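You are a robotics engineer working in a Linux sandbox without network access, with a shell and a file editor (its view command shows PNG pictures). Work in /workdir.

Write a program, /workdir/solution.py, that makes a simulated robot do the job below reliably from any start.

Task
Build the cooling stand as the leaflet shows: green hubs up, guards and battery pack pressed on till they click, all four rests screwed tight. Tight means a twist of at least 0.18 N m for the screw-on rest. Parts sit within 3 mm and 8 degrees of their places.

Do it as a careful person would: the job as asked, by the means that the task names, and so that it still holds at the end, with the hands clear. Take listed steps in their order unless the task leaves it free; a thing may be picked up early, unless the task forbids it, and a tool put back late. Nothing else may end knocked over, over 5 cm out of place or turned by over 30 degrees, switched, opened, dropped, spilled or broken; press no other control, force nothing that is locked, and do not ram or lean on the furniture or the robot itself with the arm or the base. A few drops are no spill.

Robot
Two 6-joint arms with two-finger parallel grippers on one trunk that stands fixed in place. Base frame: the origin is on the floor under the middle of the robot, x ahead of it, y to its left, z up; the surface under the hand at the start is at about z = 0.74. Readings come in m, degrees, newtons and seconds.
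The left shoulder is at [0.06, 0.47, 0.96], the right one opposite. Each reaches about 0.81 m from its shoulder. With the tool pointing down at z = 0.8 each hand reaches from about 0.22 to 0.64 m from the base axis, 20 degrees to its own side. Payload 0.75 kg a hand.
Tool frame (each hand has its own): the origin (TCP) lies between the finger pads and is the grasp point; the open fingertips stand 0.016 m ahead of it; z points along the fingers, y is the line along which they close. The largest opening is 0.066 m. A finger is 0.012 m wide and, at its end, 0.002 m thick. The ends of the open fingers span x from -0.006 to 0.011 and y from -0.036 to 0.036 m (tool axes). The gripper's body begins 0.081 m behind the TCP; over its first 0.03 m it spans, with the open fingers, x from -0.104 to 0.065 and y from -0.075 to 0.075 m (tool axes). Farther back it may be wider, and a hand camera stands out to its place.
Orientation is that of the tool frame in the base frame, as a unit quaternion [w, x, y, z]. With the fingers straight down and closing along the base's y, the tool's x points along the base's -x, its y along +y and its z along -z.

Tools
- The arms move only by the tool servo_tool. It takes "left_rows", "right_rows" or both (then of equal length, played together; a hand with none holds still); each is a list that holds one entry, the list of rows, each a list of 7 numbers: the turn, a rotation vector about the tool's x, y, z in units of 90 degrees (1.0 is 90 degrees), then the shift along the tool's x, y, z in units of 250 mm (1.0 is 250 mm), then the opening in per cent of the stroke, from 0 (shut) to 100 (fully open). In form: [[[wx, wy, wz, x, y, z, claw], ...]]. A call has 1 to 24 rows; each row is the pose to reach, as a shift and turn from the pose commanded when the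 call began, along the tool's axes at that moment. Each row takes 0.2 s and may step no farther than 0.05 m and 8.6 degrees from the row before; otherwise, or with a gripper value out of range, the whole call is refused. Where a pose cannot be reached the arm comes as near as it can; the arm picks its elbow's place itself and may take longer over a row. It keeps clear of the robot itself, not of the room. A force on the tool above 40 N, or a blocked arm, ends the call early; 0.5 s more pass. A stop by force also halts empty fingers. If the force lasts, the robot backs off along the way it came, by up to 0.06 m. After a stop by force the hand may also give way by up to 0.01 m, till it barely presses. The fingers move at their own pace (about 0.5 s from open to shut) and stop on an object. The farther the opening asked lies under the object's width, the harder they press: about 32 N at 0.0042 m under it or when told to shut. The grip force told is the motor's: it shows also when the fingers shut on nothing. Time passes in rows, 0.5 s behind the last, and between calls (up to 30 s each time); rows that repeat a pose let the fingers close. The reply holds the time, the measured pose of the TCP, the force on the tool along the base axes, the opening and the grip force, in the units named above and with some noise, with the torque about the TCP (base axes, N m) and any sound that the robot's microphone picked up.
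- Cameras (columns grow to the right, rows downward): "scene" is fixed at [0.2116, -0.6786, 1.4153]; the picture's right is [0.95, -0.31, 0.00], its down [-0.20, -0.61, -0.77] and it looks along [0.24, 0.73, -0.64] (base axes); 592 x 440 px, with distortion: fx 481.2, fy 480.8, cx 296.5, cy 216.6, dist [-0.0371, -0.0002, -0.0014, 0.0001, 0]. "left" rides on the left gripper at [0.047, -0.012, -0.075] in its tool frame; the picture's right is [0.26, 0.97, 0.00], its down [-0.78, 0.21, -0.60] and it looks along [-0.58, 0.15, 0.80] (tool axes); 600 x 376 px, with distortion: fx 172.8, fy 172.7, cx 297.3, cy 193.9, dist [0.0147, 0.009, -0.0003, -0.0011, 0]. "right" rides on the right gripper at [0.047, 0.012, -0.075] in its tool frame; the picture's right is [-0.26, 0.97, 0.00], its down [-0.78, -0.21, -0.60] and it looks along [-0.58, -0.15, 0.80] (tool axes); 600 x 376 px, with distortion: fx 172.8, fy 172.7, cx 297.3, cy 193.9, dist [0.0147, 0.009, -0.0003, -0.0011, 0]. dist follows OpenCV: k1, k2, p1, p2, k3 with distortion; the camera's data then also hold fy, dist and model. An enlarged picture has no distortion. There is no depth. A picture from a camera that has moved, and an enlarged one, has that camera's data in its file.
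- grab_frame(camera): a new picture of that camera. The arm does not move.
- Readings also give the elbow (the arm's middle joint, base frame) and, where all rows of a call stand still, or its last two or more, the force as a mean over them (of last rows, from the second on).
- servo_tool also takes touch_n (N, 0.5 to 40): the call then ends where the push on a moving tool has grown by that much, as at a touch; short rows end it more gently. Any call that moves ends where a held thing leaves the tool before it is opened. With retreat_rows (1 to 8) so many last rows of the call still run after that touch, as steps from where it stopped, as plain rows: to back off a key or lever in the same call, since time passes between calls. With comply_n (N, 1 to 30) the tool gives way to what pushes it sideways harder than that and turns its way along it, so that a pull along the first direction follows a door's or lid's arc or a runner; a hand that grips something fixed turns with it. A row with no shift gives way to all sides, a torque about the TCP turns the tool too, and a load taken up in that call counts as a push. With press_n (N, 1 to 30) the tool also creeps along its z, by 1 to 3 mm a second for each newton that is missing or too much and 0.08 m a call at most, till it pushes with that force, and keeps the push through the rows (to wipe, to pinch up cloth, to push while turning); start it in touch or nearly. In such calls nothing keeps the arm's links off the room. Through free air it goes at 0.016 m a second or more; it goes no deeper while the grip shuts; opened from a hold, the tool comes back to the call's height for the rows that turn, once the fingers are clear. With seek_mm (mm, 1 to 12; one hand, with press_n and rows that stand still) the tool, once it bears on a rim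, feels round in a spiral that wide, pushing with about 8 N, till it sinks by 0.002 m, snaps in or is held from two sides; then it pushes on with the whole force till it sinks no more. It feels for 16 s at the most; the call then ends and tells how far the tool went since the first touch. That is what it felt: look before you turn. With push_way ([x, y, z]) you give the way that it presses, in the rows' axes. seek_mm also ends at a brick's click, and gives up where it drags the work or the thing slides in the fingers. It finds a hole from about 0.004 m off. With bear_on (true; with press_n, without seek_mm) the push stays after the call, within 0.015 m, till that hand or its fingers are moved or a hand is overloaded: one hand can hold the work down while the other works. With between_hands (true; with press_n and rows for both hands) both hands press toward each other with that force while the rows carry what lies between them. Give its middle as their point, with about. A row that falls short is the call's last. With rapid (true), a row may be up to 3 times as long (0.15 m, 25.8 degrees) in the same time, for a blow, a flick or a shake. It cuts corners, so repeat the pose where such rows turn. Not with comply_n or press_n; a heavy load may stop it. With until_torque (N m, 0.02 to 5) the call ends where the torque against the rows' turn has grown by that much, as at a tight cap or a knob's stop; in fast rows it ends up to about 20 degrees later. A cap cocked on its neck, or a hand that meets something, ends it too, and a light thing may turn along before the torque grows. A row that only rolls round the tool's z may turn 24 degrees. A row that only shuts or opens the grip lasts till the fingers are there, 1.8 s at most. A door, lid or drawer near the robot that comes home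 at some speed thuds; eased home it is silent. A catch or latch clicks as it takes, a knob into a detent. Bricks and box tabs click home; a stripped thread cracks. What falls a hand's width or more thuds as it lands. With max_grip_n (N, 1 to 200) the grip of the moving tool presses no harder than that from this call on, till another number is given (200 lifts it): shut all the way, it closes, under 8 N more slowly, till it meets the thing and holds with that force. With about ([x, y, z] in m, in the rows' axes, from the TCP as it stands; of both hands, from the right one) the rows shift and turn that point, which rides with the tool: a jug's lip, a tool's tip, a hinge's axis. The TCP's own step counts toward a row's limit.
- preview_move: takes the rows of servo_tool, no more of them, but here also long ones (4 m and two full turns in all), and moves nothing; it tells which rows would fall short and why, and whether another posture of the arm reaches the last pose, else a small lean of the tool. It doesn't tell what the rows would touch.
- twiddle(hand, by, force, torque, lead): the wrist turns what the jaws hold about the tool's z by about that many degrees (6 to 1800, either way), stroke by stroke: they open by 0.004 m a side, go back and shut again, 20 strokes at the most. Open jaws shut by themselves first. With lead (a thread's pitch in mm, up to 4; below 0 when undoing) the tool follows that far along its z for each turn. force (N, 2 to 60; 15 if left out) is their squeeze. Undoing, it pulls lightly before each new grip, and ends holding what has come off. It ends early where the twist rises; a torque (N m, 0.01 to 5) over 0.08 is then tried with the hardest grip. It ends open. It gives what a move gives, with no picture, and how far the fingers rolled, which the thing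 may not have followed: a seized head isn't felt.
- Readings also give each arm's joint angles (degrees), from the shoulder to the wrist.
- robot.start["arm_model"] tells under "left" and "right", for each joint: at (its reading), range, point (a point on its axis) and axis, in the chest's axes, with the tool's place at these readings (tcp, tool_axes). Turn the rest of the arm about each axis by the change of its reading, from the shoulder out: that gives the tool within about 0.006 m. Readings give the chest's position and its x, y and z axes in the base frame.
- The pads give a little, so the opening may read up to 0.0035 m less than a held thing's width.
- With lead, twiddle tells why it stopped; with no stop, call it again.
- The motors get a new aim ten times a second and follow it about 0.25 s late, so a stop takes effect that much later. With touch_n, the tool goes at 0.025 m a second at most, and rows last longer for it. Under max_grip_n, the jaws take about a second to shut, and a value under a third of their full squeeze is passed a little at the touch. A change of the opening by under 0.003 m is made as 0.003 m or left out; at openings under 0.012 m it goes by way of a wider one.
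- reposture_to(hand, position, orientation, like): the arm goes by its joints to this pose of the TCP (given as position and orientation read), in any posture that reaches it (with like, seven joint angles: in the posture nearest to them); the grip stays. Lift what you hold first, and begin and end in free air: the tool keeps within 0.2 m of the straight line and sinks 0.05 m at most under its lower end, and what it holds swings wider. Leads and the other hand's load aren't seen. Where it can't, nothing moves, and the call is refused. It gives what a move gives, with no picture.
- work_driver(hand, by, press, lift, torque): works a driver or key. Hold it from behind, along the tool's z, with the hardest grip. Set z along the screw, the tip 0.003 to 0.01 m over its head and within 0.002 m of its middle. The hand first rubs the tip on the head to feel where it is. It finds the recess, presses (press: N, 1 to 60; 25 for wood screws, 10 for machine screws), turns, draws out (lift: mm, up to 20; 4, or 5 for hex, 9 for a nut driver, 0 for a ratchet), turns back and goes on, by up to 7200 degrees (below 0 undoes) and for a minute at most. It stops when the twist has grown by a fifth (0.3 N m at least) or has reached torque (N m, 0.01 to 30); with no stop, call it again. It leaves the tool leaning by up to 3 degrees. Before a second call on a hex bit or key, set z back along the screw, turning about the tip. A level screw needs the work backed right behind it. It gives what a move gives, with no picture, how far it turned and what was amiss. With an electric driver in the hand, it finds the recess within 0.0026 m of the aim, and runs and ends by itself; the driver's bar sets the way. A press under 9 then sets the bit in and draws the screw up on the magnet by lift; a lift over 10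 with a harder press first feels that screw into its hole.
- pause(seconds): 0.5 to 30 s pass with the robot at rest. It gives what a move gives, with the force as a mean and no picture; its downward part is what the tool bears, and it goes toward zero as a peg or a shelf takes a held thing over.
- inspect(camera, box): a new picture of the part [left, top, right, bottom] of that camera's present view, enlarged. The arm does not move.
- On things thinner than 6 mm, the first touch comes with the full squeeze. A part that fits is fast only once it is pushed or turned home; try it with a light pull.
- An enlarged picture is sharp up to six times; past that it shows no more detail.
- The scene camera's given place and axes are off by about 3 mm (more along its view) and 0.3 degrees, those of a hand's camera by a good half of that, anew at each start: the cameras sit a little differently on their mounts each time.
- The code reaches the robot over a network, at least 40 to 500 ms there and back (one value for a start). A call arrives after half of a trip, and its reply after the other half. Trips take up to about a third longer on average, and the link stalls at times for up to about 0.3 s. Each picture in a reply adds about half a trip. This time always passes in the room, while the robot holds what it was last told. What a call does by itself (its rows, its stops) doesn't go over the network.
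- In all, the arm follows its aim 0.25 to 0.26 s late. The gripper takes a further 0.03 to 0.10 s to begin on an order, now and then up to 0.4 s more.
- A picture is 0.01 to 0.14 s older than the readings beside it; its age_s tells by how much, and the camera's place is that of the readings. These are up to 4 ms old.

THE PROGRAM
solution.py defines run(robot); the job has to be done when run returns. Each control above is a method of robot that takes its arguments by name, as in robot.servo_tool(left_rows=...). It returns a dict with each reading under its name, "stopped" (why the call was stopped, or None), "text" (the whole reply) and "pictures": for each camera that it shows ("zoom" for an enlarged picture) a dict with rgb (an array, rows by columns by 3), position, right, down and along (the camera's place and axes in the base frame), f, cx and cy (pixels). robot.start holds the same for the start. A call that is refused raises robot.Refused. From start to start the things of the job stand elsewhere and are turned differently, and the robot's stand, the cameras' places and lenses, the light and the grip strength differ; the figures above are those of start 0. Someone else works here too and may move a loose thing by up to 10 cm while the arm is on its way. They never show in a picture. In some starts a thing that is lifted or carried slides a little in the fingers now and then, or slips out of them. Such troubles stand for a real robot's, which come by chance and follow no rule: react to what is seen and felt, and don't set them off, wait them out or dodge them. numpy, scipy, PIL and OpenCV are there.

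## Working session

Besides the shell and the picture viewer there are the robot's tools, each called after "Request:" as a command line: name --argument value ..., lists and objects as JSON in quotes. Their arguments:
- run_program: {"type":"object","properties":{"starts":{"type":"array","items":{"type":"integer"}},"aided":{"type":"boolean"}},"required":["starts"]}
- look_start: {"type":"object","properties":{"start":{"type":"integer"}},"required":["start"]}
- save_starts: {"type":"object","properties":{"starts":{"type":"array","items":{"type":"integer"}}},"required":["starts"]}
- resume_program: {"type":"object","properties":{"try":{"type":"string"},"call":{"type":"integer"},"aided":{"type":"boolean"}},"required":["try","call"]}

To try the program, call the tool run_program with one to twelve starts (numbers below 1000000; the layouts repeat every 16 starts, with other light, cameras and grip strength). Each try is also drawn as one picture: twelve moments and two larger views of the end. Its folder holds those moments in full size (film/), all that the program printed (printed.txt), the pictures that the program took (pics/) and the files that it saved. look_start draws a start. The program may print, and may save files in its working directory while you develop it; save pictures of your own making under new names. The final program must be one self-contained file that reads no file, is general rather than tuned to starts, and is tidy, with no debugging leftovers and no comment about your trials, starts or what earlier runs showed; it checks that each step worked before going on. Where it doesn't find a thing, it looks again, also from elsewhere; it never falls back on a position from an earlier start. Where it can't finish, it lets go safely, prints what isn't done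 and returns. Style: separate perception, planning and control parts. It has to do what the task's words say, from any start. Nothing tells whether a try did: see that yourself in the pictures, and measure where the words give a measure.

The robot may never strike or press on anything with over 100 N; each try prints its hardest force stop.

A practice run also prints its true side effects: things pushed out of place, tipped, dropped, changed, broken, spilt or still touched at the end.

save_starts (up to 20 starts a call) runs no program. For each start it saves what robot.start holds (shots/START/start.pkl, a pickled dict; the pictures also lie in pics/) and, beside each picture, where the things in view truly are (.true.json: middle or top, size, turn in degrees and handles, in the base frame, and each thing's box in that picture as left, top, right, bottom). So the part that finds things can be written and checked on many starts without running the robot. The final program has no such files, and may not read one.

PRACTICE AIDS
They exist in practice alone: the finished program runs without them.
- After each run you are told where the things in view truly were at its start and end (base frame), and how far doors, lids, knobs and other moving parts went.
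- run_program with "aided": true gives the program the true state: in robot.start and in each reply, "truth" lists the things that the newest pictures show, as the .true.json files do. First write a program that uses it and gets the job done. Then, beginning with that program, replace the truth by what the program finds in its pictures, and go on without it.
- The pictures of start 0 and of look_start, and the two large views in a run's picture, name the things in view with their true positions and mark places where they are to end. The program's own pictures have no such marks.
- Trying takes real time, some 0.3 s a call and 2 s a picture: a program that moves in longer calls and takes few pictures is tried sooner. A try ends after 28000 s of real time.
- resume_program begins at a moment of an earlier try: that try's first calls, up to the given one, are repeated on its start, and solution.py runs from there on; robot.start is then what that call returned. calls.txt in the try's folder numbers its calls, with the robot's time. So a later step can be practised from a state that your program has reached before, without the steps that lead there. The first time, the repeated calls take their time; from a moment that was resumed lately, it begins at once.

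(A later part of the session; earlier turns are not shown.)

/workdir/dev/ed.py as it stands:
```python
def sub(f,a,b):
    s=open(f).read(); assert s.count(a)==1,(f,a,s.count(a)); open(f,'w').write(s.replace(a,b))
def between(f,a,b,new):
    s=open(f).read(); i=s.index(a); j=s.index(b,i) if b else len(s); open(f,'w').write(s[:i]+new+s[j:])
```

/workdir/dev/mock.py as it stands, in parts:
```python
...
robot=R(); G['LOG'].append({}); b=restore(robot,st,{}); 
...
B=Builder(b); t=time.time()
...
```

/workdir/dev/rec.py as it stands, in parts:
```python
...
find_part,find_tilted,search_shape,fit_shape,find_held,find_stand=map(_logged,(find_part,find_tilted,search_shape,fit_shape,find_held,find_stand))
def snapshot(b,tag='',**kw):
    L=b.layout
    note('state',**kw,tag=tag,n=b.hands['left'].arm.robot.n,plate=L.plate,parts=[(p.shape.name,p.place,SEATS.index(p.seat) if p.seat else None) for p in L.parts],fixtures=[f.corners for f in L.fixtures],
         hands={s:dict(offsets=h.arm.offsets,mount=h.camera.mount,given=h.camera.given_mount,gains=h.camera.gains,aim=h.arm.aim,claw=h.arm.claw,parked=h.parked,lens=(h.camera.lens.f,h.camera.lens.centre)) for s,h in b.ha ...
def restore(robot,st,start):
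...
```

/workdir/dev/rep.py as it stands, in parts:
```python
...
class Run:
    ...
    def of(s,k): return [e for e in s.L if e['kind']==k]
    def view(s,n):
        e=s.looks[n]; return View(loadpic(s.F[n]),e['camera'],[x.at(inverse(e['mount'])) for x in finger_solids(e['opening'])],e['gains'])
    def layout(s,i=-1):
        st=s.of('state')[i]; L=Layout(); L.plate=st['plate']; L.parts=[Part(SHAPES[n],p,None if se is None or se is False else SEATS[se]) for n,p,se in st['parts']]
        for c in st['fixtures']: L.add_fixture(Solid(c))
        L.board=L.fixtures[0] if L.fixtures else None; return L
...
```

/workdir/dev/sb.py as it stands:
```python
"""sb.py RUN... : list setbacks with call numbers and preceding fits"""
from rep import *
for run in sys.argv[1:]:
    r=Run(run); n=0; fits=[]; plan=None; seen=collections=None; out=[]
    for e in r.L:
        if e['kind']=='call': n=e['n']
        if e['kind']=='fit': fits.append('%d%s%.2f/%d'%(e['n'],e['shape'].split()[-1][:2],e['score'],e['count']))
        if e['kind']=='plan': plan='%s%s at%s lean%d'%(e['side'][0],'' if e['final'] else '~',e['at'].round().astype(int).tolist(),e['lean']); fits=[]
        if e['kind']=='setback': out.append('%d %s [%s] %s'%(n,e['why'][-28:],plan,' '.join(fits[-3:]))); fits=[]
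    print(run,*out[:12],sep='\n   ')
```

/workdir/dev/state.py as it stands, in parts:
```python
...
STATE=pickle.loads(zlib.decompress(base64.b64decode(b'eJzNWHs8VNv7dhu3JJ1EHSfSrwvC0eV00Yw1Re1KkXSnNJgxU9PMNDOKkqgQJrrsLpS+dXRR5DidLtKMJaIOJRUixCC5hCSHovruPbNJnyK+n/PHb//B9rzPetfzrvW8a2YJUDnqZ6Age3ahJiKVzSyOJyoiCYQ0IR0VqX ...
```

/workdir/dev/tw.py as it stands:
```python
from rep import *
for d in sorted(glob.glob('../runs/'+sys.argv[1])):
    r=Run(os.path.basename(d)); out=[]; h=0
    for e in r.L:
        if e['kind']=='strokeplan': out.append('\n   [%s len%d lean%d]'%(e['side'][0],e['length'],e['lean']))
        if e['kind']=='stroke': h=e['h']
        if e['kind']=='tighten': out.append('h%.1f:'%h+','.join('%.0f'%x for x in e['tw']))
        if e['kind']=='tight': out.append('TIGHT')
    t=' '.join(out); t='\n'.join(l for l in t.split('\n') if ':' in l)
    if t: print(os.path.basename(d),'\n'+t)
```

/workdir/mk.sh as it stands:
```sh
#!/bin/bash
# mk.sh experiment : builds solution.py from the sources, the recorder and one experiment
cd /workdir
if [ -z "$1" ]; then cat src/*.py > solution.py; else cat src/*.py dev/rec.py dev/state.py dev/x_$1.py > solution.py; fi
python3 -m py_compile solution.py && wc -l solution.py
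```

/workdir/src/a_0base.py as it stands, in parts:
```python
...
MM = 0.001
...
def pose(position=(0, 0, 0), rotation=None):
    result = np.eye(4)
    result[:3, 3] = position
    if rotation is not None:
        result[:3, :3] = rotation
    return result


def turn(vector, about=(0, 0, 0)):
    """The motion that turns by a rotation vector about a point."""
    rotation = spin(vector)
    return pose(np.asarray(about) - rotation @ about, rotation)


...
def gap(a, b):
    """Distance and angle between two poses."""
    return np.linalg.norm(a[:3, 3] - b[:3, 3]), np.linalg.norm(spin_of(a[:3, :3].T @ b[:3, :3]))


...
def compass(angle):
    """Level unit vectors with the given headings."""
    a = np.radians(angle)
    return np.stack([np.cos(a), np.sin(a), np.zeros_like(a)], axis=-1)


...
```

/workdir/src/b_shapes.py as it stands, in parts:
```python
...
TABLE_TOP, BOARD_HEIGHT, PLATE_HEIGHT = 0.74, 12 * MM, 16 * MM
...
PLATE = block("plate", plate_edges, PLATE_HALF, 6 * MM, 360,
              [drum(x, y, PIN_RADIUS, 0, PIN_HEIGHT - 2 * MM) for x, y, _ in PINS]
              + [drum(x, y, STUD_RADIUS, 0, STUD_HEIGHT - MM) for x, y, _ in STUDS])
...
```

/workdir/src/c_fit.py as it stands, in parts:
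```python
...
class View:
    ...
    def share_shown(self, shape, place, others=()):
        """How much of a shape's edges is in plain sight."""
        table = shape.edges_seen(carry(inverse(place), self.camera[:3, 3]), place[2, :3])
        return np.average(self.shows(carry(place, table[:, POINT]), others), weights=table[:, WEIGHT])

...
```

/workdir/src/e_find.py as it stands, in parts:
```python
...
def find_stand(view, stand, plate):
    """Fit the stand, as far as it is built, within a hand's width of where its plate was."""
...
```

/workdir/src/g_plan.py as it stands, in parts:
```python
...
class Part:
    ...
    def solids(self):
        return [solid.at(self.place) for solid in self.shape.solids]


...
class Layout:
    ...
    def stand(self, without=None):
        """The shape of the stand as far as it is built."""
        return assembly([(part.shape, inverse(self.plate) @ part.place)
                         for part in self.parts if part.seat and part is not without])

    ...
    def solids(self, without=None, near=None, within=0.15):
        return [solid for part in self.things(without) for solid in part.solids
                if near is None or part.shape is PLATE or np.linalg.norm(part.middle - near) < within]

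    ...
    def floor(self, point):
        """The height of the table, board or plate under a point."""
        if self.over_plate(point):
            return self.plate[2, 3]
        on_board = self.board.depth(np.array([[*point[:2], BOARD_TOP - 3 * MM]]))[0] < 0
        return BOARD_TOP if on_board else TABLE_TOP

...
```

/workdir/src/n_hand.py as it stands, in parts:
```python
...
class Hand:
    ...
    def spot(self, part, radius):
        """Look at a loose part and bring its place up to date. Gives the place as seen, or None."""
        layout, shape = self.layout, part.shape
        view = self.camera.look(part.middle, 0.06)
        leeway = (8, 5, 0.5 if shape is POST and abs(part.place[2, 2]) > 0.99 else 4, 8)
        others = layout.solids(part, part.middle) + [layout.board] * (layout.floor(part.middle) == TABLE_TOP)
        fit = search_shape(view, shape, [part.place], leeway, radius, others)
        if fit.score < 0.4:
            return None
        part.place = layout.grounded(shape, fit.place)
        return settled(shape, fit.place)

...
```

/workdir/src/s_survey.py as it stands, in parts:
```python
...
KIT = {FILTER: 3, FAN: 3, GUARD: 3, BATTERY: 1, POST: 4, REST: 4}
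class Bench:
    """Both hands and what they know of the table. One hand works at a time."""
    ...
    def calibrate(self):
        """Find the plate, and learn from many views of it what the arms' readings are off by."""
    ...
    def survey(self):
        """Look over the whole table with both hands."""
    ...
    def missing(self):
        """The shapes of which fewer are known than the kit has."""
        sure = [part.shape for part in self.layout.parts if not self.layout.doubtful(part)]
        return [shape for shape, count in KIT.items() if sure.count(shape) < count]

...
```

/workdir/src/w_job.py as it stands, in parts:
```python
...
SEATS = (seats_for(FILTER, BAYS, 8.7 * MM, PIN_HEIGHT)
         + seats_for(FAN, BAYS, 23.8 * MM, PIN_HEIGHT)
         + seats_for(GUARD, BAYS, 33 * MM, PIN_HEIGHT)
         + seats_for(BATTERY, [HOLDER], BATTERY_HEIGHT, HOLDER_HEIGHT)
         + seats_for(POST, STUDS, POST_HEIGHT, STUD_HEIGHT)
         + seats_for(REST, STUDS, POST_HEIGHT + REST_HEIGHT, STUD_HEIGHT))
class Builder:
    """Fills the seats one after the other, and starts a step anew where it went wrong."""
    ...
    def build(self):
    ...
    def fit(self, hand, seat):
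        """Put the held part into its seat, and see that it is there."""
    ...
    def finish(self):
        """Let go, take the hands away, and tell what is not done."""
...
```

```bash
cd /workdir/dev; cat > t7.py <<'E'
from rep import *
import time
rng=np.random.default_rng(0)
for run,n in(('027_start13',491),('027_start15',119),('027_start11',513),('027_start1',90)):
    r=Run(run); n=min((k for k,e in r.looks.items() if e['points'] is None),key=lambda k:abs(k-n))
    S=r.of('state'); L=r.layout([k for k,s in enumerate(S) if s['n']>=n][0]); v=r.view(n); out=[]
    for _ in range(3):
        g=pose(compass(rng.uniform(0,360))*rng.uniform(.02,.09))@L.plate@turn(Z*rng.uniform(-25,25)); t=time.time()
        f=find_stand(v,L.stand(),g); d,a=gap(f.place,L.plate); out.append('%.2f %.0fmm %.0fdeg %.0fs'%(f.score,d/MM,a,time.time()-t))
    print(run,n,'shown %.2f'%v.share_shown(PLATE,L.plate),out)
E
python3 t7.py
```

```text
027_start13 491 shown 0.84 ['0.67 1mm 0deg 2s', '0.67 1mm 0deg 1s', '0.67 1mm 0deg 1s']
027_start15 120 shown 0.83 ['0.71 279mm 59deg 0s', '0.65 0mm 0deg 0s', '0.66 0mm 0deg 1s']
027_start11 514 shown 0.90 ['0.63 1mm 0deg 3s', '0.63 1mm 0deg 1s', '0.63 1mm 0deg 0s']
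027_start1 91 shown 0.65 ['0.82 1mm 0deg 0s', '0.67 79mm 0deg 1s', '0.67 79mm 0deg 0s']
```

```bash
cd /workdir; PYTHONPATH=dev python3 - <<'E'
from ed import *
between('src/e_find.py','def find_stand','def find_board','''def find_stand(view, stand, plate):
    """Fit the stand, as far as it is built, within a hand's width of where its plate was."""
    fits = [fit_shape(view, stand, plate, (3, 1, 0.25, 1), 4)]
    for yaw in range(-30, 31, 5):
        coarse = search_shape(view, stand, [plate @ turn(Z * yaw)], (60, 1, 0.25, 5), 0.11)
        fits.append(search_shape(view, stand, [coarse.place], (20, 1, 0.25, 5), 20 * MM))
    return max(fits, key=lambda fit: fit.score * fit.count)


''')
E
cd dev; python3 t7.py; : > state.py; cat > x_full.py <<'E'
def experiment(robot):
    if 'STATE' in globals() and robot.start['clock']>1:
        b=restore(robot,*STATE); B=Builder(b); B.done=SEATS[:STATE[0].get('done',0)]
    else:
        b=Bench(robot); B=Builder(b); b.calibrate(); b.survey(); snapshot(b,'step',done=0)
        if b.missing(): print([sum(p.shape is s for p in b.layout.parts) for s in KIT])
    try: B.build()
    except Setback as s: print('Stopped:',s)
    B.finish()
E
cd ..; ./mk.sh full; cd dev; python3 mock.py 020_start2 | tail -1
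```

```text
027_start13 491 shown 0.84 ['0.67 1mm 0deg 5s', '0.68 1mm 0deg 4s', '0.68 1mm 0deg 5s']
027_start15 120 shown 0.83 ['0.10 76mm 25deg 1s', '0.66 0mm 0deg 2s', '0.66 0mm 0deg 2s']
027_start11 514 shown 0.90 ['0.63 1mm 0deg 5s', '0.63 1mm 0deg 4s', '0.63 1mm 0deg 5s']
027_start1 91 shown 0.65 ['0.82 1mm 0deg 1s', '0.82 1mm 0deg 1s', '0.82 1mm 0deg 1s']
2170 solution.py
done 18 calls 652 robot s 1059.7 cpu 25.025612115859985
```

Request:
run_program --starts '[16,17,19,23,24,25,26,27,28,29,30,31]' --aided true

```text
start 16: the program ran to its end; ended at 1514 s after 994 calls; force stops 0; side effects: none; picture: runs/034_start16/film.png
truly, at the start (base frame, m): stand plate middle [0.526, 0.064, 0.784], turned -90.0 degrees; dust filter middle [0.374, 0.165, 0.756], turned -71.0 degrees; quiet case fan middle [0.381, 0.272, 0.759], turned 85.0 degrees; dust filter middle [0.367, -0.005, 0.756], turned 32.0 degrees; quiet case fan middle [0.45, 0.383, 0.759], turned -2.0 degrees; dust filter middle [0.361, -0.248, 0.756], turned 145.0 degrees; quiet case fan middle [0.569, 0.324, 0.759], turned 82.0 degrees; spacer post middle [0.398, 0.098, 0.771], turned 119.0 degrees; spacer post middle [0.378, -0.186, 0.771], turned -129.0 degrees; spacer post middle [0.624, -0.24, 0.771], turned -101.0 degrees; spacer post middle [0.423, -0.117, 0.771], turned 74.0 degrees; finger guard middle [0.372, 0.379, 0.756], turned 138.0 degrees; finger guard middle [0.498, 0.503, 0.744], turned 112.0 degrees; finger guard middle [0.64, 0.437, 0.755], turned -18.0 degrees; screw-on rest middle [0.464, -0.24, 0.76], turned 28.0 degrees; screw-on rest middle [0.56, -0.309, 0.76], turned -27.0 degrees
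truly, at the end (base frame, m): stand plate middle [0.521, 0.063, 0.784], turned -91.0 degrees; dust filter middle [0.546, 0.062, 0.772], turned 179.0 degrees; quiet case fan middle [0.544, -0.015, 0.784], turned -1.0 degrees; dust filter middle [0.548, 0.14, 0.772], turned 89.0 degrees; quiet case fan middle [0.546, 0.062, 0.784], turned 179.0 degrees; quiet case fan middle [0.547, 0.141, 0.784], turned 89.0 degrees; spacer post middle [0.581, 0.197, 0.787], turned 132.0 degrees; spacer post middle [0.462, -0.072, 0.787], turned -132.0 degrees; spacer post middle [0.469, 0.201, 0.787], turned -28.0 degrees; spacer post middle [0.574, -0.075, 0.787], turned 75.0 degrees; finger guard middle [0.547, 0.14, 0.797], turned 179.0 degrees; finger guard middle [0.543, -0.016, 0.797], turned 89.0 degrees; finger guard middle [0.545, 0.062, 0.797], turned -1.0 degrees; screw-on rest middle [0.574, -0.075, 0.814], turned 25.0 degrees; screw-on rest middle [0.462, -0.072, 0.814], turned -6.0 degrees; screw-on rest middle [0.581, 0.197, 0.814], turned 90.0 degrees
The cooling stand is built.

start 17: the program ran to its end; ended at 1653 s after 1032 calls; force stops 0; side effects: none; picture: runs/034_start17/film.png
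truly, at the start (base frame, m): stand plate middle [0.525, 0.05, 0.784], turned -90.0 degrees; dust filter middle [0.578, 0.314, 0.756], turned 148.0 degrees; quiet case fan middle [0.371, 0.346, 0.759], turned -10.0 degrees; dust filter middle [0.38, 0.05, 0.756], turned -90.0 degrees; quiet case fan middle [0.495, 0.279, 0.759], turned -69.0 degrees; dust filter middle [0.38, -0.045, 0.756], turned -90.0 degrees; quiet case fan middle [0.572, 0.454, 0.758], turned -180.0 degrees; spacer post middle [0.676, -0.257, 0.759], turned 96.0 degrees; spacer post middle [0.52, -0.254, 0.771], turned 101.0 degrees; spacer post middle [0.457, -0.193, 0.771], turned 124.0 degrees; spacer post middle [0.381, -0.265, 0.771], turned -28.0 degrees; finger guard middle [0.36, 0.419, 0.756], turned -84.0 degrees; finger guard middle [0.473, 0.365, 0.756], turned -12.0 degrees; finger guard middle [0.353, 0.498, 0.744], turned 21.0 degrees; screw-on rest middle [0.361, -0.124, 0.76], turned -100.0 degrees; screw-on rest middle [0.519, -0.164, 0.76], turned -40.0 degrees
truly, at the end (base frame, m): stand plate middle [0.52, 0.05, 0.784], turned -90.0 degrees; dust filter middle [0.545, 0.128, 0.772], turned 180.0 degrees; quiet case fan middle [0.545, 0.05, 0.784], turned 180.0 degrees; dust filter middle [0.544, -0.028, 0.772], turned -90.0 degrees; quiet case fan middle [0.544, -0.028, 0.784], turned 180.0 degrees; dust filter middle [0.545, 0.05, 0.772], turned -90.0 degrees; quiet case fan middle [0.545, 0.128, 0.784], turned 90.0 degrees; spacer post middle [0.576, -0.086, 0.787], turned 106.0 degrees; spacer post middle [0.465, 0.186, 0.787], turned 158.0 degrees; spacer post middle [0.464, -0.086, 0.787], turned 139.0 degrees; spacer post middle [0.577, 0.185, 0.787], turned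 31.0 degrees; finger guard middle [0.544, 0.05, 0.797], turned 90.0 degrees; finger guard middle [0.545, 0.128, 0.797], turned 0.0 degrees; finger guard middle [0.544, -0.028, 0.797], turned -90.0 degrees; screw-on rest middle [0.465, 0.186, 0.814], turned 163.0 degrees; screw-on rest middle [0.464, -0.086, 0.814], turned -31.0 degrees
The cooling stand is built.

start 19: the program ran to its end; ended at 1560 s after 875 calls; force stops 0; side effects: none; picture: runs/034_start19/film.png
truly, at the start (base frame, m): stand plate middle [0.475, 0.05, 0.784], turned -90.0 degrees; dust filter middle [0.352, 0.159, 0.756], turned -5.0 degrees; quiet case fan middle [0.308, 0.29, 0.759], turned -177.0 degrees; dust filter middle [0.35, 0.059, 0.756], turned -115.0 degrees; quiet case fan middle [0.45, 0.353, 0.759], turned 65.0 degrees; dust filter middle [0.464, -0.22, 0.756], turned -29.0 degrees; quiet case fan middle [0.49, 0.473, 0.755], turned -52.0 degrees; spacer post middle [0.363, -0.012, 0.771], turned -79.0 degrees; spacer post middle [0.289, -0.219, 0.771], turned 175.0 degrees; spacer post middle [0.528, -0.28, 0.771], turned -34.0 degrees; spacer post middle [0.478, -0.29, 0.771], turned 171.0 degrees; finger guard middle [0.366, 0.361, 0.756], turned 16.0 degrees; finger guard middle [0.699, 0.365, 0.744], turned 142.0 degrees; finger guard middle [0.537, 0.382, 0.756], turned -123.0 degrees; screw-on rest middle [0.374, -0.321, 0.76], turned 33.0 degrees; screw-on rest middle [0.431, -0.321, 0.76], turned -140.0 degrees
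truly, at the end (base frame, m): stand plate middle [0.472, 0.05, 0.784], turned -91.0 degrees; dust filter middle [0.497, 0.049, 0.772], turned 179.0 degrees; quiet case fan middle [0.495, -0.028, 0.784], turned 0.0 degrees; dust filter middle [0.497, 0.127, 0.772], turned -91.0 degrees; quiet case fan middle [0.496, 0.049, 0.784], turned 89.0 degrees; dust filter middle [0.495, -0.029, 0.772], turned -1.0 degrees; quiet case fan middle [0.497, 0.127, 0.784], turned -91.0 degrees; spacer post middle [0.53, 0.185, 0.787], turned -50.0 degrees; spacer post middle [0.526, -0.087, 0.787], turned 179.0 degrees; spacer post middle [0.415, -0.086, 0.787], turned -5.0 degrees; spacer post middle [0.417, 0.187, 0.787], turned -132.0 degrees; finger guard middle [0.496, 0.049, 0.797], turned 180.0 degrees; finger guard middle [0.495, -0.029, 0.797], turned 89.0 degrees; finger guard middle [0.497, 0.127, 0.797], turned -91.0 degrees; screw-on rest middle [0.415, -0.086, 0.814], turned 43.0 degrees; screw-on rest middle [0.418, 0.186, 0.814], turned -86.0 degrees
finger guard: it lies askew in the fingers
screw-on rest: it is not where it was
The cooling stand is built.

start 23: the program ran to its end; ended at 2082 s after 1151 calls; force stops 0; side effects: none; picture: runs/034_start23/film.png
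truly, at the start (base frame, m): stand plate middle [0.525, 0.1, 0.784], turned -90.0 degrees; dust filter middle [0.407, 0.209, 0.756], turned 75.0 degrees; quiet case fan middle [0.495, 0.522, 0.754], turned 106.0 degrees; dust filter middle [0.372, 0.119, 0.756], turned -45.0 degrees; quiet case fan middle [0.66, 0.391, 0.754], turned 42.0 degrees; dust filter middle [0.402, -0.019, 0.756], turned -113.0 degrees; quiet case fan middle [0.581, 0.534, 0.754], turned -38.0 degrees; spacer post middle [0.539, -0.259, 0.771], turned 130.0 degrees; spacer post middle [0.338, 0.059, 0.771], turned -167.0 degrees; spacer post middle [0.567, -0.32, 0.75], turned 180.0 degrees; spacer post middle [0.572, -0.091, 0.771], turned 10.0 degrees; finger guard middle [0.368, 0.388, 0.756], turned 151.0 degrees; finger guard middle [0.573, 0.361, 0.756], turned -36.0 degrees; finger guard middle [0.349, 0.549, 0.744], turned 76.0 degrees; screw-on rest middle [0.67, -0.196, 0.748], turned -107.0 degrees; screw-on rest middle [0.575, -0.211, 0.76], turned 67.0 degrees
truly, at the end (base frame, m): stand plate middle [0.519, 0.097, 0.784], turned -92.0 degrees; dust filter middle [0.542, 0.019, 0.772], turned 88.0 degrees; quiet case fan middle [0.544, 0.097, 0.784], turned -2.0 degrees; dust filter middle [0.546, 0.175, 0.772], turned -1.0 degrees; quiet case fan middle [0.541, 0.019, 0.784], turned 88.0 degrees; dust filter middle [0.544, 0.097, 0.772], turned -91.0 degrees; quiet case fan middle [0.546, 0.175, 0.784], turned -91.0 degrees; spacer post middle [0.467, 0.235, 0.787], turned -40.0 degrees; spacer post middle [0.572, -0.04, 0.787], turned -132.0 degrees; spacer post middle [0.46, -0.037, 0.787], turned -179.0 degrees; spacer post middle [0.578, 0.232, 0.787], turned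 59.0 degrees; finger guard middle [0.543, 0.097, 0.797], turned 179.0 degrees; finger guard middle [0.545, 0.175, 0.797], turned -1.0 degrees; finger guard middle [0.541, 0.019, 0.797], turned 178.0 degrees; screw-on rest middle [0.467, 0.235, 0.814], turned -121.0 degrees; screw-on rest middle [0.46, -0.037, 0.814], turned 74.0 degrees
finger guard: it did not click
spacer post: stopped in row 8 (right hand): the held thing left the tool; the commanded pose is now the measured one
The cooling stand is built.

start 24: the program ran to its end; ended at 1636 s after 995 calls; force stops 0; side effects: none; picture: runs/034_start24/film.png
truly, at the start (base frame, m): stand plate middle [0.525, 0.05, 0.784], turned -90.0 degrees; dust filter middle [0.355, 0.135, 0.756], turned 85.0 degrees; quiet case fan middle [0.352, 0.435, 0.759], turned 174.0 degrees; dust filter middle [0.425, 0.307, 0.756], turned 92.0 degrees; quiet case fan middle [0.522, 0.474, 0.754], turned -27.0 degrees; dust filter middle [0.359, -0.073, 0.756], turned 121.0 degrees; quiet case fan middle [0.555, 0.386, 0.759], turned -62.0 degrees; spacer post middle [0.522, -0.146, 0.771], turned -37.0 degrees; spacer post middle [0.571, -0.327, 0.771], turned 141.0 degrees; spacer post middle [0.626, 0.109, 0.771], turned 7.0 degrees; spacer post middle [0.652, -0.319, 0.75], turned 86.0 degrees; finger guard middle [0.433, 0.466, 0.753], turned -42.0 degrees; finger guard middle [0.708, 0.444, 0.744], turned -49.0 degrees; finger guard middle [0.501, 0.264, 0.756], turned 156.0 degrees; screw-on rest middle [0.659, -0.196, 0.748], turned -46.0 degrees; screw-on rest middle [0.356, -0.192, 0.76], turned -136.0 degrees
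truly, at the end (base frame, m): stand plate middle [0.522, 0.05, 0.784], turned -90.0 degrees; dust filter middle [0.546, 0.05, 0.772], turned -90.0 degrees; quiet case fan middle [0.546, 0.05, 0.784], turned 0.0 degrees; dust filter middle [0.547, 0.128, 0.772], turned 90.0 degrees; quiet case fan middle [0.546, 0.128, 0.784], turned -90.0 degrees; dust filter middle [0.546, -0.028, 0.772], turned 180.0 degrees; quiet case fan middle [0.546, -0.028, 0.784], turned 180.0 degrees; spacer post middle [0.466, -0.086, 0.787], turned -23.0 degrees; spacer post middle [0.578, -0.086, 0.787], turned 156.0 degrees; spacer post middle [0.578, 0.186, 0.787], turned 7.0 degrees; spacer post middle [0.467, 0.186, 0.787], turned -163.0 degrees; finger guard middle [0.546, 0.128, 0.797], turned -90.0 degrees; finger guard middle [0.546, -0.028, 0.797], turned -90.0 degrees; finger guard middle [0.546, 0.05, 0.797], turned -90.0 degrees; screw-on rest middle [0.466, 0.186, 0.814], turned 7.0 degrees; screw-on rest middle [0.578, -0.086, 0.814], turned -164.0 degrees
The cooling stand is built.

start 25: the program ran to its end; ended at 1714 s after 1043 calls; force stops 0; side effects: none; picture: runs/034_start25/film.png
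truly, at the start (base frame, m): stand plate middle [0.525, 0.05, 0.784], turned -90.0 degrees; dust filter middle [0.392, 0.132, 0.756], turned -118.0 degrees; quiet case fan middle [0.492, 0.371, 0.759], turned -119.0 degrees; dust filter middle [0.4, 0.056, 0.756], turned -94.0 degrees; quiet case fan middle [0.572, 0.36, 0.759], turned -177.0 degrees; dust filter middle [0.383, -0.018, 0.756], turned 160.0 degrees; quiet case fan middle [0.579, 0.254, 0.759], turned 56.0 degrees; spacer post middle [0.653, -0.263, 0.759], turned -31.0 degrees; spacer post middle [0.652, -0.221, 0.75], turned 81.0 degrees; spacer post middle [0.565, -0.268, 0.771], turned 30.0 degrees; spacer post middle [0.447, -0.155, 0.771], turned -153.0 degrees; finger guard middle [0.498, 0.525, 0.744], turned 152.0 degrees; finger guard middle [0.374, 0.358, 0.756], turned -65.0 degrees; finger guard middle [0.707, 0.419, 0.744], turned 159.0 degrees; screw-on rest middle [0.502, -0.164, 0.76], turned -16.0 degrees; screw-on rest middle [0.596, -0.324, 0.76], turned -143.0 degrees
truly, at the end (base frame, m): stand plate middle [0.514, 0.056, 0.784], turned -88.0 degrees; dust filter middle [0.536, 0.134, 0.772], turned -88.0 degrees; quiet case fan middle [0.537, 0.056, 0.784], turned 92.0 degrees; dust filter middle [0.54, -0.022, 0.772], turned -178.0 degrees; quiet case fan middle [0.54, -0.022, 0.784], turned 92.0 degrees; dust filter middle [0.538, 0.056, 0.772], turned -88.0 degrees; quiet case fan middle [0.536, 0.134, 0.784], turned 92.0 degrees; spacer post middle [0.574, -0.079, 0.787], turned -13.0 degrees; spacer post middle [0.454, 0.189, 0.787], turned -73.0 degrees; spacer post middle [0.462, -0.082, 0.787], turned 62.0 degrees; spacer post middle [0.565, 0.193, 0.787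], turned -106.0 degrees; finger guard middle [0.535, 0.134, 0.797], turned -178.0 degrees; finger guard middle [0.538, 0.056, 0.797], turned 92.0 degrees; finger guard middle [0.54, -0.022, 0.797], turned 92.0 degrees; screw-on rest middle [0.574, -0.079, 0.814], turned -28.0 degrees; screw-on rest middle [0.565, 0.193, 0.814], turned -72.0 degrees
screw-on rest: stopped in row 11 (left hand): the held thing left the tool; the commanded pose is now the measured one
The cooling stand is built.

start 26: the program ran to its end; ended at 149 s after 121 calls; force stops 0; side effects: none; picture: runs/034_start26/film.png
truly, at the start (base frame, m): stand plate middle [0.525, 0.05, 0.784], turned -90.0 degrees; dust filter middle [0.395, 0.204, 0.756], turned -63.0 degrees; quiet case fan middle [0.548, 0.466, 0.756], turned 117.0 degrees; dust filter middle [0.365, 0.081, 0.756], turned -156.0 degrees; quiet case fan middle [0.435, 0.3, 0.759], turned 169.0 degrees; dust filter middle [0.373, -0.093, 0.756], turned -52.0 degrees; quiet case fan middle [0.676, 0.384, 0.747], turned 24.0 degrees; spacer post middle [0.403, -0.21, 0.771], turned 80.0 degrees; spacer post middle [0.339, -0.021, 0.771], turned -55.0 degrees; spacer post middle [0.652, -0.228, 0.759], turned 76.0 degrees; spacer post middle [0.52, -0.233, 0.771], turned -107.0 degrees; finger guard middle [0.35, 0.499, 0.744], turned 16.0 degrees; finger guard middle [0.579, 0.303, 0.756], turned -161.0 degrees; finger guard middle [0.575, 0.385, 0.756], turned -90.0 degrees; screw-on rest middle [0.564, -0.165, 0.76], turned -56.0 degrees; screw-on rest middle [0.352, -0.241, 0.76], turned -25.0 degrees
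truly, at the end (base frame, m): stand plate middle [0.525, 0.05, 0.784], turned -90.0 degrees; dust filter middle [0.484, 0.133, 0.772], turned -145.0 degrees; quiet case fan middle [0.548, 0.466, 0.756], turned 117.0 degrees; dust filter middle [0.549, 0.128, 0.772], turned -90.0 degrees; quiet case fan middle [0.435, 0.3, 0.759], turned 169.0 degrees; dust filter middle [0.373, -0.093, 0.756], turned -52.0 degrees; quiet case fan middle [0.676, 0.384, 0.747], turned 24.0 degrees; spacer post middle [0.403, -0.21, 0.771], turned 80.0 degrees; spacer post middle [0.339, -0.021, 0.771], turned -55.0 degrees; spacer post middle [0.652, -0.228, 0.759], turned 76.0 degrees; spacer post middle [0.52, -0.233, 0.771], turned -107.0 degrees; finger guard middle [0.35, 0.499, 0.744], turned 16.0 degrees; finger guard middle [0.579, 0.303, 0.756], turned -161.0 degrees; finger guard middle [0.575, 0.385, 0.756], turned -90.0 degrees; screw-on rest middle [0.564, -0.165, 0.76], turned -56.0 degrees; screw-on rest middle [0.352, -0.241, 0.76], turned -25.0 degrees
dust filter: stopped in row 24 (left hand): the held thing left the tool; the commanded pose is now the measured one
Traceback (most recent call last):
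  File "solution.py", line 2157, in run
  File "solution.py", line 2168, in experiment
  File "solution.py", line 1966, in build
  File "solution.py", line 1992, in advance
  File "solution.py", line 2027, in fetch
  File "solution.py", line 1554, in pick
  File "solution.py", line 1500, in spot
TypeError: can't multiply sequence by non-int of type 'numpy.bool'

start 27: the program ran to its end; ended at 1812 s after 1032 calls; force stops 0; side effects: none; picture: runs/034_start27/film.png
truly, at the start (base frame, m): stand plate middle [0.525, 0.05, 0.784], turned -90.0 degrees; dust filter middle [0.385, 0.205, 0.756], turned 126.0 degrees; quiet case fan middle [0.46, 0.363, 0.759], turned 119.0 degrees; dust filter middle [0.367, 0.067, 0.756], turned -179.0 degrees; quiet case fan middle [0.365, 0.301, 0.759], turned 136.0 degrees; dust filter middle [0.38, -0.045, 0.756], turned -90.0 degrees; quiet case fan middle [0.463, 0.458, 0.757], turned -64.0 degrees; spacer post middle [0.407, -0.096, 0.771], turned -88.0 degrees; spacer post middle [0.466, -0.259, 0.771], turned 140.0 degrees; spacer post middle [0.539, -0.132, 0.771], turned 36.0 degrees; spacer post middle [0.451, -0.322, 0.771], turned -109.0 degrees; finger guard middle [0.385, 0.385, 0.756], turned -90.0 degrees; finger guard middle [0.579, 0.459, 0.754], turned 11.0 degrees; finger guard middle [0.577, 0.253, 0.756], turned -144.0 degrees; screw-on rest middle [0.56, -0.345, 0.76], turned -127.0 degrees; screw-on rest middle [0.373, -0.262, 0.76], turned -52.0 degrees
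truly, at the end (base frame, m): stand plate middle [0.519, 0.048, 0.784], turned -91.0 degrees; dust filter middle [0.544, 0.126, 0.772], turned 179.0 degrees; quiet case fan middle [0.543, 0.048, 0.784], turned -91.0 degrees; dust filter middle [0.543, 0.047, 0.772], turned -1.0 degrees; quiet case fan middle [0.541, -0.03, 0.784], turned 88.0 degrees; dust filter middle [0.541, -0.03, 0.772], turned -92.0 degrees; quiet case fan middle [0.545, 0.125, 0.784], turned 179.0 degrees; spacer post middle [0.571, -0.089, 0.787], turned -104.0 degrees; spacer post middle [0.578, 0.182, 0.787], turned -162.0 degrees; spacer post middle [0.466, 0.185, 0.787], turned 94.0 degrees; spacer post middle [0.459, -0.087, 0.787], turned -81.0 degrees; finger guard middle [0.543, 0.047, 0.797], turned 89.0 degrees; finger guard middle [0.545, 0.125, 0.797], turned -92.0 degrees; finger guard middle [0.541, -0.031, 0.797], turned 179.0 degrees; screw-on rest middle [0.578, 0.183, 0.814], turned -60.0 degrees; screw-on rest middle [0.459, -0.087, 0.814], turned -45.0 degrees
fan: it is not where it was
The cooling stand is built.

start 28: the program ran to its end; ended at 1448 s after 842 calls; force stops 0; side effects: none; picture: runs/034_start28/film.png
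truly, at the start (base frame, m): stand plate middle [0.475, 0.05, 0.784], turned -90.0 degrees; dust filter middle [0.605, 0.331, 0.751], turned -64.0 degrees; quiet case fan middle [0.341, 0.153, 0.759], turned -24.0 degrees; dust filter middle [0.352, 0.06, 0.756], turned -157.0 degrees; quiet case fan middle [0.423, 0.307, 0.759], turned -171.0 degrees; dust filter middle [0.323, -0.215, 0.756], turned 100.0 degrees; quiet case fan middle [0.404, 0.464, 0.756], turned 128.0 degrees; spacer post middle [0.616, -0.234, 0.759], turned 131.0 degrees; spacer post middle [0.421, -0.235, 0.771], turned -114.0 degrees; spacer post middle [0.571, -0.21, 0.771], turned 177.0 degrees; spacer post middle [0.367, -0.278, 0.771], turned 83.0 degrees; finger guard middle [0.388, 0.38, 0.756], turned -71.0 degrees; finger guard middle [0.333, 0.283, 0.756], turned 144.0 degrees; finger guard middle [0.52, 0.459, 0.754], turned 109.0 degrees; screw-on rest middle [0.304, -0.096, 0.76], turned -35.0 degrees; screw-on rest middle [0.504, -0.292, 0.76], turned 12.0 degrees
truly, at the end (base frame, m): stand plate middle [0.469, 0.048, 0.784], turned -92.0 degrees; dust filter middle [0.494, 0.047, 0.772], turned -92.0 degrees; quiet case fan middle [0.494, 0.047, 0.784], turned -2.0 degrees; dust filter middle [0.495, 0.126, 0.772], turned 178.0 degrees; quiet case fan middle [0.492, -0.03, 0.784], turned 88.0 degrees; quiet case fan middle [0.495, 0.125, 0.784], turned 88.0 degrees; spacer post middle [0.417, 0.186, 0.787], turned 174.0 degrees; spacer post middle [0.529, 0.183, 0.787], turned -56.0 degrees; spacer post middle [0.41, -0.086, 0.787], turned -171.0 degrees; finger guard middle [0.491, -0.03, 0.797], turned -2.0 degrees; finger guard middle [0.496, 0.126, 0.797],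 turned 179.0 degrees; finger guard middle [0.493, 0.048, 0.797], turned -1.0 degrees; screw-on rest middle [0.529, 0.183, 0.814], turned -14.0 degrees; screw-on rest middle [0.417, 0.186, 0.814], turned 80.0 degrees; screw-on rest middle [0.41, -0.086, 0.814], turned 128.0 degrees; yellow battery pack middle [0.424, 0.049, 0.779], turned 88.0 degrees
battery pack: it is not where it was
The cooling stand is built.

start 29: the program ran to its end; ended at 1666 s after 958 calls; force stops 0; side effects: none; picture: runs/034_start29/film.png
truly, at the start (base frame, m): stand plate middle [0.475, 0.1, 0.784], turned -90.0 degrees; dust filter middle [0.324, 0.255, 0.756], turned 132.0 degrees; quiet case fan middle [0.429, 0.527, 0.754], turned -150.0 degrees; dust filter middle [0.337, 0.359, 0.756], turned -118.0 degrees; quiet case fan middle [0.568, 0.434, 0.759], turned 119.0 degrees; dust filter middle [0.378, -0.252, 0.756], turned -170.0 degrees; quiet case fan middle [0.304, 0.121, 0.759], turned -99.0 degrees; spacer post middle [0.55, -0.225, 0.771], turned 29.0 degrees; spacer post middle [0.485, -0.201, 0.771], turned 26.0 degrees; spacer post middle [0.302, -0.235, 0.771], turned -83.0 degrees; spacer post middle [0.484, -0.139, 0.771], turned 11.0 degrees; finger guard middle [0.436, 0.432, 0.756], turned -62.0 degrees; finger guard middle [0.556, 0.518, 0.752], turned -80.0 degrees; finger guard middle [0.54, 0.323, 0.756], turned -35.0 degrees; screw-on rest middle [0.495, -0.255, 0.76], turned -3.0 degrees; screw-on rest middle [0.302, 0.016, 0.76], turned -180.0 degrees
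truly, at the end (base frame, m): stand plate middle [0.473, 0.1, 0.784], turned -89.0 degrees; dust filter middle [0.497, 0.1, 0.772], turned -178.0 degrees; quiet case fan middle [0.495, 0.178, 0.784], turned -89.0 degrees; dust filter middle [0.495, 0.178, 0.772], turned -89.0 degrees; quiet case fan middle [0.497, 0.1, 0.784], turned 92.0 degrees; dust filter middle [0.499, 0.023, 0.772], turned 91.0 degrees; quiet case fan middle [0.499, 0.022, 0.784], turned -179.0 degrees; spacer post middle [0.421, -0.038, 0.787], turned 45.0 degrees; spacer post middle [0.532, -0.035, 0.787], turned 44.0 degrees; spacer post middle [0.526, 0.237, 0.787], turned -31.0 degrees; spacer post middle [0.414, 0.234, 0.787], turned 56.0 degrees; finger guard middle [0.499, 0.022, 0.797], turned 92.0 degrees; finger guard middle [0.495, 0.178, 0.797], turned -178.0 degrees; finger guard middle [0.497, 0.1, 0.797], turned 2.0 degrees; screw-on rest middle [0.413, 0.234, 0.814], turned 53.0 degrees; screw-on rest middle [0.525, 0.237, 0.814], turned -153.0 degrees
The cooling stand is built.

start 30: the program ran to its end; ended at 1529 s after 984 calls; force stops 0; side effects: none; picture: runs/034_start30/film.png
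truly, at the start (base frame, m): stand plate middle [0.525, 0.05, 0.784], turned -90.0 degrees; dust filter middle [0.355, 0.134, 0.756], turned 175.0 degrees; quiet case fan middle [0.451, 0.459, 0.757], turned -86.0 degrees; dust filter middle [0.38, 0.05, 0.756], turned -90.0 degrees; quiet case fan middle [0.363, 0.461, 0.757], turned -34.0 degrees; dust filter middle [0.38, -0.045, 0.756], turned -90.0 degrees; quiet case fan middle [0.665, 0.33, 0.753], turned -46.0 degrees; spacer post middle [0.376, -0.232, 0.771], turned 112.0 degrees; spacer post middle [0.355, -0.295, 0.771], turned -65.0 degrees; spacer post middle [0.479, -0.154, 0.771], turned 38.0 degrees; spacer post middle [0.62, -0.319, 0.771], turned 74.0 degrees; finger guard middle [0.473, 0.366, 0.756], turned -41.0 degrees; finger guard middle [0.659, 0.408, 0.751], turned -19.0 degrees; finger guard middle [0.557, 0.344, 0.756], turned 43.0 degrees; screw-on rest middle [0.49, -0.266, 0.76], turned -48.0 degrees; screw-on rest middle [0.417, -0.299, 0.76], turned 37.0 degrees
truly, at the end (base frame, m): stand plate middle [0.521, 0.048, 0.784], turned -92.0 degrees; dust filter middle [0.545, 0.046, 0.772], turned -2.0 degrees; quiet case fan middle [0.545, 0.047, 0.784], turned 178.0 degrees; dust filter middle [0.548, 0.124, 0.772], turned -2.0 degrees; quiet case fan middle [0.548, 0.124, 0.784], turned -93.0 degrees; dust filter middle [0.542, -0.031, 0.772], turned -92.0 degrees; quiet case fan middle [0.542, -0.031, 0.784], turned -2.0 degrees; spacer post middle [0.459, -0.086, 0.787], turned 124.0 degrees; spacer post middle [0.582, 0.181, 0.787], turned -8.0 degrees; spacer post middle [0.571, -0.091, 0.787], turned 34.0 degrees; spacer post middle [0.471, 0.186, 0.787], turned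 67.0 degrees; finger guard middle [0.548, 0.124, 0.797], turned -2.0 degrees; finger guard middle [0.545, 0.047, 0.797], turned -2.0 degrees; finger guard middle [0.542, -0.031, 0.797], turned -2.0 degrees; screw-on rest middle [0.459, -0.086, 0.814], turned -57.0 degrees; screw-on rest middle [0.583, 0.181, 0.814], turned 89.0 degrees
spacer post: it does not lie right in the fingers
The cooling stand is built.

start 31: the program ran to its end; ended at 1638 s after 999 calls; force stops 0; side effects: none; picture: runs/034_start31/film.png
truly, at the start (base frame, m): stand plate middle [0.525, 0.05, 0.784], turned -90.0 degrees; dust filter middle [0.479, 0.248, 0.756], turned 173.0 degrees; quiet case fan middle [0.367, 0.24, 0.759], turned -63.0 degrees; dust filter middle [0.4, 0.055, 0.756], turned 129.0 degrees; quiet case fan middle [0.4, 0.484, 0.747], turned -3.0 degrees; dust filter middle [0.682, -0.223, 0.744], turned 107.0 degrees; quiet case fan middle [0.647, 0.301, 0.755], turned -97.0 degrees; spacer post middle [0.342, -0.117, 0.771], turned 171.0 degrees; spacer post middle [0.396, -0.243, 0.771], turned -152.0 degrees; spacer post middle [0.512, -0.229, 0.771], turned -179.0 degrees; spacer post middle [0.582, -0.262, 0.771], turned 145.0 degrees; finger guard middle [0.385, 0.385, 0.756], turned -90.0 degrees; finger guard middle [0.454, 0.356, 0.756], turned 1.0 degrees; screw-on rest middle [0.362, -0.174, 0.76], turned -36.0 degrees; screw-on rest middle [0.495, -0.279, 0.76], turned 159.0 degrees; screw-on rest middle [0.43, -0.33, 0.76], turned -155.0 degrees
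truly, at the end (base frame, m): stand plate middle [0.525, 0.05, 0.784], turned -89.0 degrees; dust filter middle [0.549, 0.05, 0.772], turned 1.0 degrees; quiet case fan middle [0.548, 0.128, 0.784], turned 1.0 degrees; dust filter middle [0.548, 0.128, 0.772], turned -179.0 degrees; quiet case fan middle [0.549, 0.05, 0.784], turned 91.0 degrees; dust filter middle [0.55, -0.027, 0.772], turned -179.0 degrees; quiet case fan middle [0.55, -0.027, 0.784], turned -89.0 degrees; spacer post middle [0.579, 0.187, 0.787], turned -158.0 degrees; spacer post middle [0.471, -0.086, 0.787], turned -136.0 degrees; spacer post middle [0.582, -0.085, 0.787], turned 179.0 degrees; spacer post middle [0.467, 0.185, 0.787], turned -140.0 degrees; finger guard middle [0.549, 0.05, 0.797], turned 91.0 degrees; finger guard middle [0.55, -0.028, 0.797], turned -89.0 degrees; finger guard middle [0.547, 0.128, 0.797], turned 1.0 degrees; screw-on rest middle [0.583, -0.085, 0.814], turned -63.0 degrees; screw-on rest middle [0.471, -0.087, 0.814], turned 167.0 degrees
The cooling stand is built.
```

```bash
cd /workdir && PYTHONPATH=dev python3 - <<'E'
from ed import *
sub('src/n_hand.py','''        others = layout.solids(part, part.middle) + [layout.board] * (layout.floor(part.middle) == TABLE_TOP)
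''','''        others = layout.solids(part, part.middle)
        if layout.floor(part.middle) == TABLE_TOP:
            others.append(layout.board)
''')
E
grep -n "\] \* \|) \* (.* is \|\* bool" src/*.py | cut -c1-170; cd dev; python3 sb.py $(cd ../runs; ls -d 034_*) | cut -c1-170 | grep -v "^034_start[0-9]*$"; python3 tw.py '034_*' | sed -E 's/h-?[0-9.]+:-?[0-9],-?[0-9] //g' | cut -c1-230
```

```text
src/a_linkage.py:27:        wrist = elbow + fore[:, 2] * self.FORE
src/a_linkage.py:30:                pose(wrist + hand[:, 2] * self.HAND, hand))
src/a_linkage.py:50:        x, y, z = tool[:3, 3] - tool[:3, 2] * self.HAND - self.shoulder
src/b_shapes.py:171:        arc = arc[(shown > 0.2) & ((2 * shown[:, None] * arc[:, OUTWARD] - to_eye) @ up > 0.35)]
src/b_shapes.py:173:        edges += [arc] + [bore(z, way)] * bool(to_eye[2] * way > 0.3)
src/b_shapes.py:242:FILTER = block("dust filter", filter_edges, [SQUARE_HALF] * 2, FILTER_HEIGHT, 90)
src/b_shapes.py:243:FAN = block("fan", fan_edges, [SQUARE_HALF] * 2, FAN_HEIGHT, 90)
src/b_shapes.py:244:GUARD = block("finger guard", guard_edges, [SQUARE_HALF] * 2, GUARD_HEIGHT, 90)
src/c_fit.py:11:        self.rgb = cv2.GaussianBlur(np.float32(picture["rgb"] * gains), (0, 0), 0.7)
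src/c_fit.py:82:        normals = along[..., ::-1] * [1, -1]
src/c_fit.py:108:    track = pixels[:, None] + steps[:, None] * normals[:, None]
src/c_fit.py:109:    along = normals[:, None, ::-1] * [1, -1]
src/c_fit.py:158:            weight = np.take_along_axis(belief, pick, 1)[:, 0] * table[:, WEIGHT]
src/c_fit.py:161:            jacobian = np.c_[pull, np.cross(table[:, POINT] - pivot, pull)] * scale
src/d_camera.py:53:        arms = {camera: (row[:6], camera.given_mount @ pose(row[6:9] * MM, spin(row[9:])))
src/d_camera.py:55:        return arms, self.first_plate @ pose(values[-4:-1] * MM, spin(Z * values[-1]))
src/e_find.py:29:        xy = self.LOW + np.asarray(cells)[..., ::-1] * self.step
src/g_plan.py:336:    inward = unit((linkage.shoulder - tool[:3, 3] + tool[:3, 2] * linkage.HAND) * (1, 1, 0))
src/m_arm.py:117:        along = marks[-1] * np.r_[0, np.cumsum(paces)] / paces.sum()
src/n_hand.py:192:        holes = np.array([(-1, 1, 0), (1, -1, 0)]) * np.minimum([*shape.half, 0], 20 * MM) * bool(shape.period)
src/w_job.py:85:            way = (move.put @ inverse(move.pick))[:3, 2] * (1, 1, 0)
   281 it lies askew in the fingers [l at[703, 358, 744] lean30] 274gu0.95/202 276gu0.96/204 281gu0.94/186
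   443 it is not where it was [r at[560, -176, 760] lean15] 443re0.02/62
   326 it did not click [l at[371, 387, 756] lean4] 318pl0.79/163 320gu0.74/172 320pl0.76/141
   447 pose is now the measured one [r at[542, -256, 771] lean29] 442po0.87/59 444po0.85/60
   1025 pose is now the measured one [l at[370, 1, 761] lean0] 1012re0.77/61 1020pl0.98/42 1020re0.80/61
   112 pose is now the measured one [l at[394, 209, 756] lean25] 103fi0.91/160 105fi0.90/160 111fi0.93/144
   191 it is not where it was [l at[460, 366, 760] lean25] 191fa0.07/171
   294 it is not where it was [r at[432, -309, 762] lean19] 294pa0.04/94
   366 not lie right in the fingers [r at[622, -318, 771] lean24] 358po0.92/62 360po0.94/62 366po0.29/46
034_start16 
   [r len105 lean39] h0.8:8,11 h0.6:11,4 h0.2:21,6,-4,-18,0,2,-1,-8,4 h-0.1:15,5,14,14,18,21,15,23,8 h-0.2:46,34 TIGHT 
   [l len175 lean4] h-1.0:8,19,22,25,27,31 TIGHT 
   [r len300 lean0] h-1.0:23,19,11,6,17,22,28,29 TIGHT 
   [l len300 lean0] h-1.2:37,32 TIGHT
034_start17 
   [r len110 lean34] h0.5:-12,-7 h0.2:-12,5 h0.1:19,18,19,15,27,19,20,9,14 h0.2:14,11 h0.1:22,1,7,10,31,23,21,18,23 TIGHT 
   [l len145 lean9] h-1.0:23,22,23,12,8,19,25,25,31 h-1.0:35,35 TIGHT 
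   [r len300 lean0] h0.1:12,3 h-0.8:21,19,13,9,30,36 TIGHT 
   [l len300 lean0] h-1.3:9,12 h-1.4:19,12,25,35,38 TIGHT
034_start19 
   [r len140 lean14] h-0.6:14,10 h-0.9:22,24,29,36 TIGHT 
   [l len300 lean0] h-0.6:4,10 h-0.9:21,22,21,13,20,26,32,33 TIGHT 
   [r len300 lean0] h0.3:10,1 h-0.8:10,11 h-1.1:13,30,29 TIGHT 
   [l len300 lean0] h-0.4:-4,10 h-0.9:20,13,14,9,30,33 TIGHT
034_start23 
   [r len90 lean45] h0.7:13,9 h0.7:12,11 h-0.0:-0,16,-6,-10,-5,-8,-8,-2,1 h-0.1:27,20,22,8,35 TIGHT 
   [l len300 lean0] h-1.1:17,10,28,32 TIGHT 
   [r len145 lean9] h-0.9:29,33 TIGHT 
   [l len300 lean0] h0.1:13,2 h-0.6:10,3 h-0.9:37,37 TIGHT
034_start24 
   [r len115 lean34] h-0.2:8,11 h-0.1:23,27,34 TIGHT 
   [l len180 lean4] h-1.1:15,11,29,36 TIGHT 
   [r len300 lean0] h-1.0:32,24,23,18,19,30 TIGHT 
   [l len300 lean0] h-1.3:38,24,18,25,9,35 TIGHT
034_start25 
   [r len110 lean34] h0.1:19,23,16,24,23,32,23,23,27 TIGHT 
   [l len150 lean9] h-0.5:14,1,1,-1,-2,-1,-2,-1,0 h-0.9:26,21,21,26,30 TIGHT 
   [r len300 lean0] h-0.7:25,15,24,35,38 TIGHT 
   [l len300 lean0] 
   [l len300 lean0] h-1.6:21,37,43 TIGHT
034_start27 
   [r len105 lean34] h0.8:-9,-10 h0.1:1,10 h0.2:11,10 h0.0:24,2,3,18,18,16,20,20,15 h-0.1:34,37 TIGHT 
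   [l len155 lean9] h-0.9:24,30,34 TIGHT 
   [r len300 lean0] h-1.0:38,40 TIGHT 
   [l len300 lean0] h0.3:8,11 h-0.2:10,9 h-0.8:9,10 h-1.2:26,25,16,17,29 TIGHT
034_start28 
   [r len140 lean19] h0.4:-1,-13 h0.1:5,12 h-0.6:6,21,13,22,16,27,27 TIGHT 
   [l len300 lean0] h0.1:10,3 h-0.9:28,27 TIGHT 
   [r len300 lean0] h-0.7:11,7 h-1.0:23,24,23,30,38 TIGHT 
   [l len300 lean0] h1.0:2,11 h-1.3:10,24,24,24,29,36 TIGHT
034_start29 
   [r len115 lean34] h0.7:20,-2,-3,1,-3,-5,-9,-13,-4 h0.6:11,-0 h0.1:21,24,5,-2,-7,13,19,24,28 h-0.0:38,44 TIGHT 
   [l len300 lean0] h-1.0:11,25,30,34 TIGHT 
   [r len300 lean0] h-1.0:19,17,11,15,27,36 TIGHT 
   [l len300 lean0] h-1.1:16,27,28 TIGHT
034_start30 
   [r len105 lean34] h0.8:-1,-14 h0.0:19,17,14,19,19,21,24,19,18 h0.1:35,24,22,2,13,23,34 TIGHT 
   [l len150 lean9] h-1.0:30,33 TIGHT 
   [r len300 lean0] h-0.9:27,25,15,28 TIGHT 
   [l len300 lean0] h-0.0:2,10 h-0.9:33,38 TIGHT
034_start31 
   [r len105 lean29] h0.8:-11,2 h0.4:-12,2 h0.1:-10,3 h-0.3:9,22,20,21,20,26,24,15,16 h-0.2:26,6,2,12,22,24,26 TIGHT 
   [l len160 lean4] h-0.9:9,10 h-1.0:34,33 TIGHT 
   [r len300 lean0] h-1.0:33,30 TIGHT 
   [l len300 lean0] h-1.0:15,10,9,21,29,33 TIGHT
```

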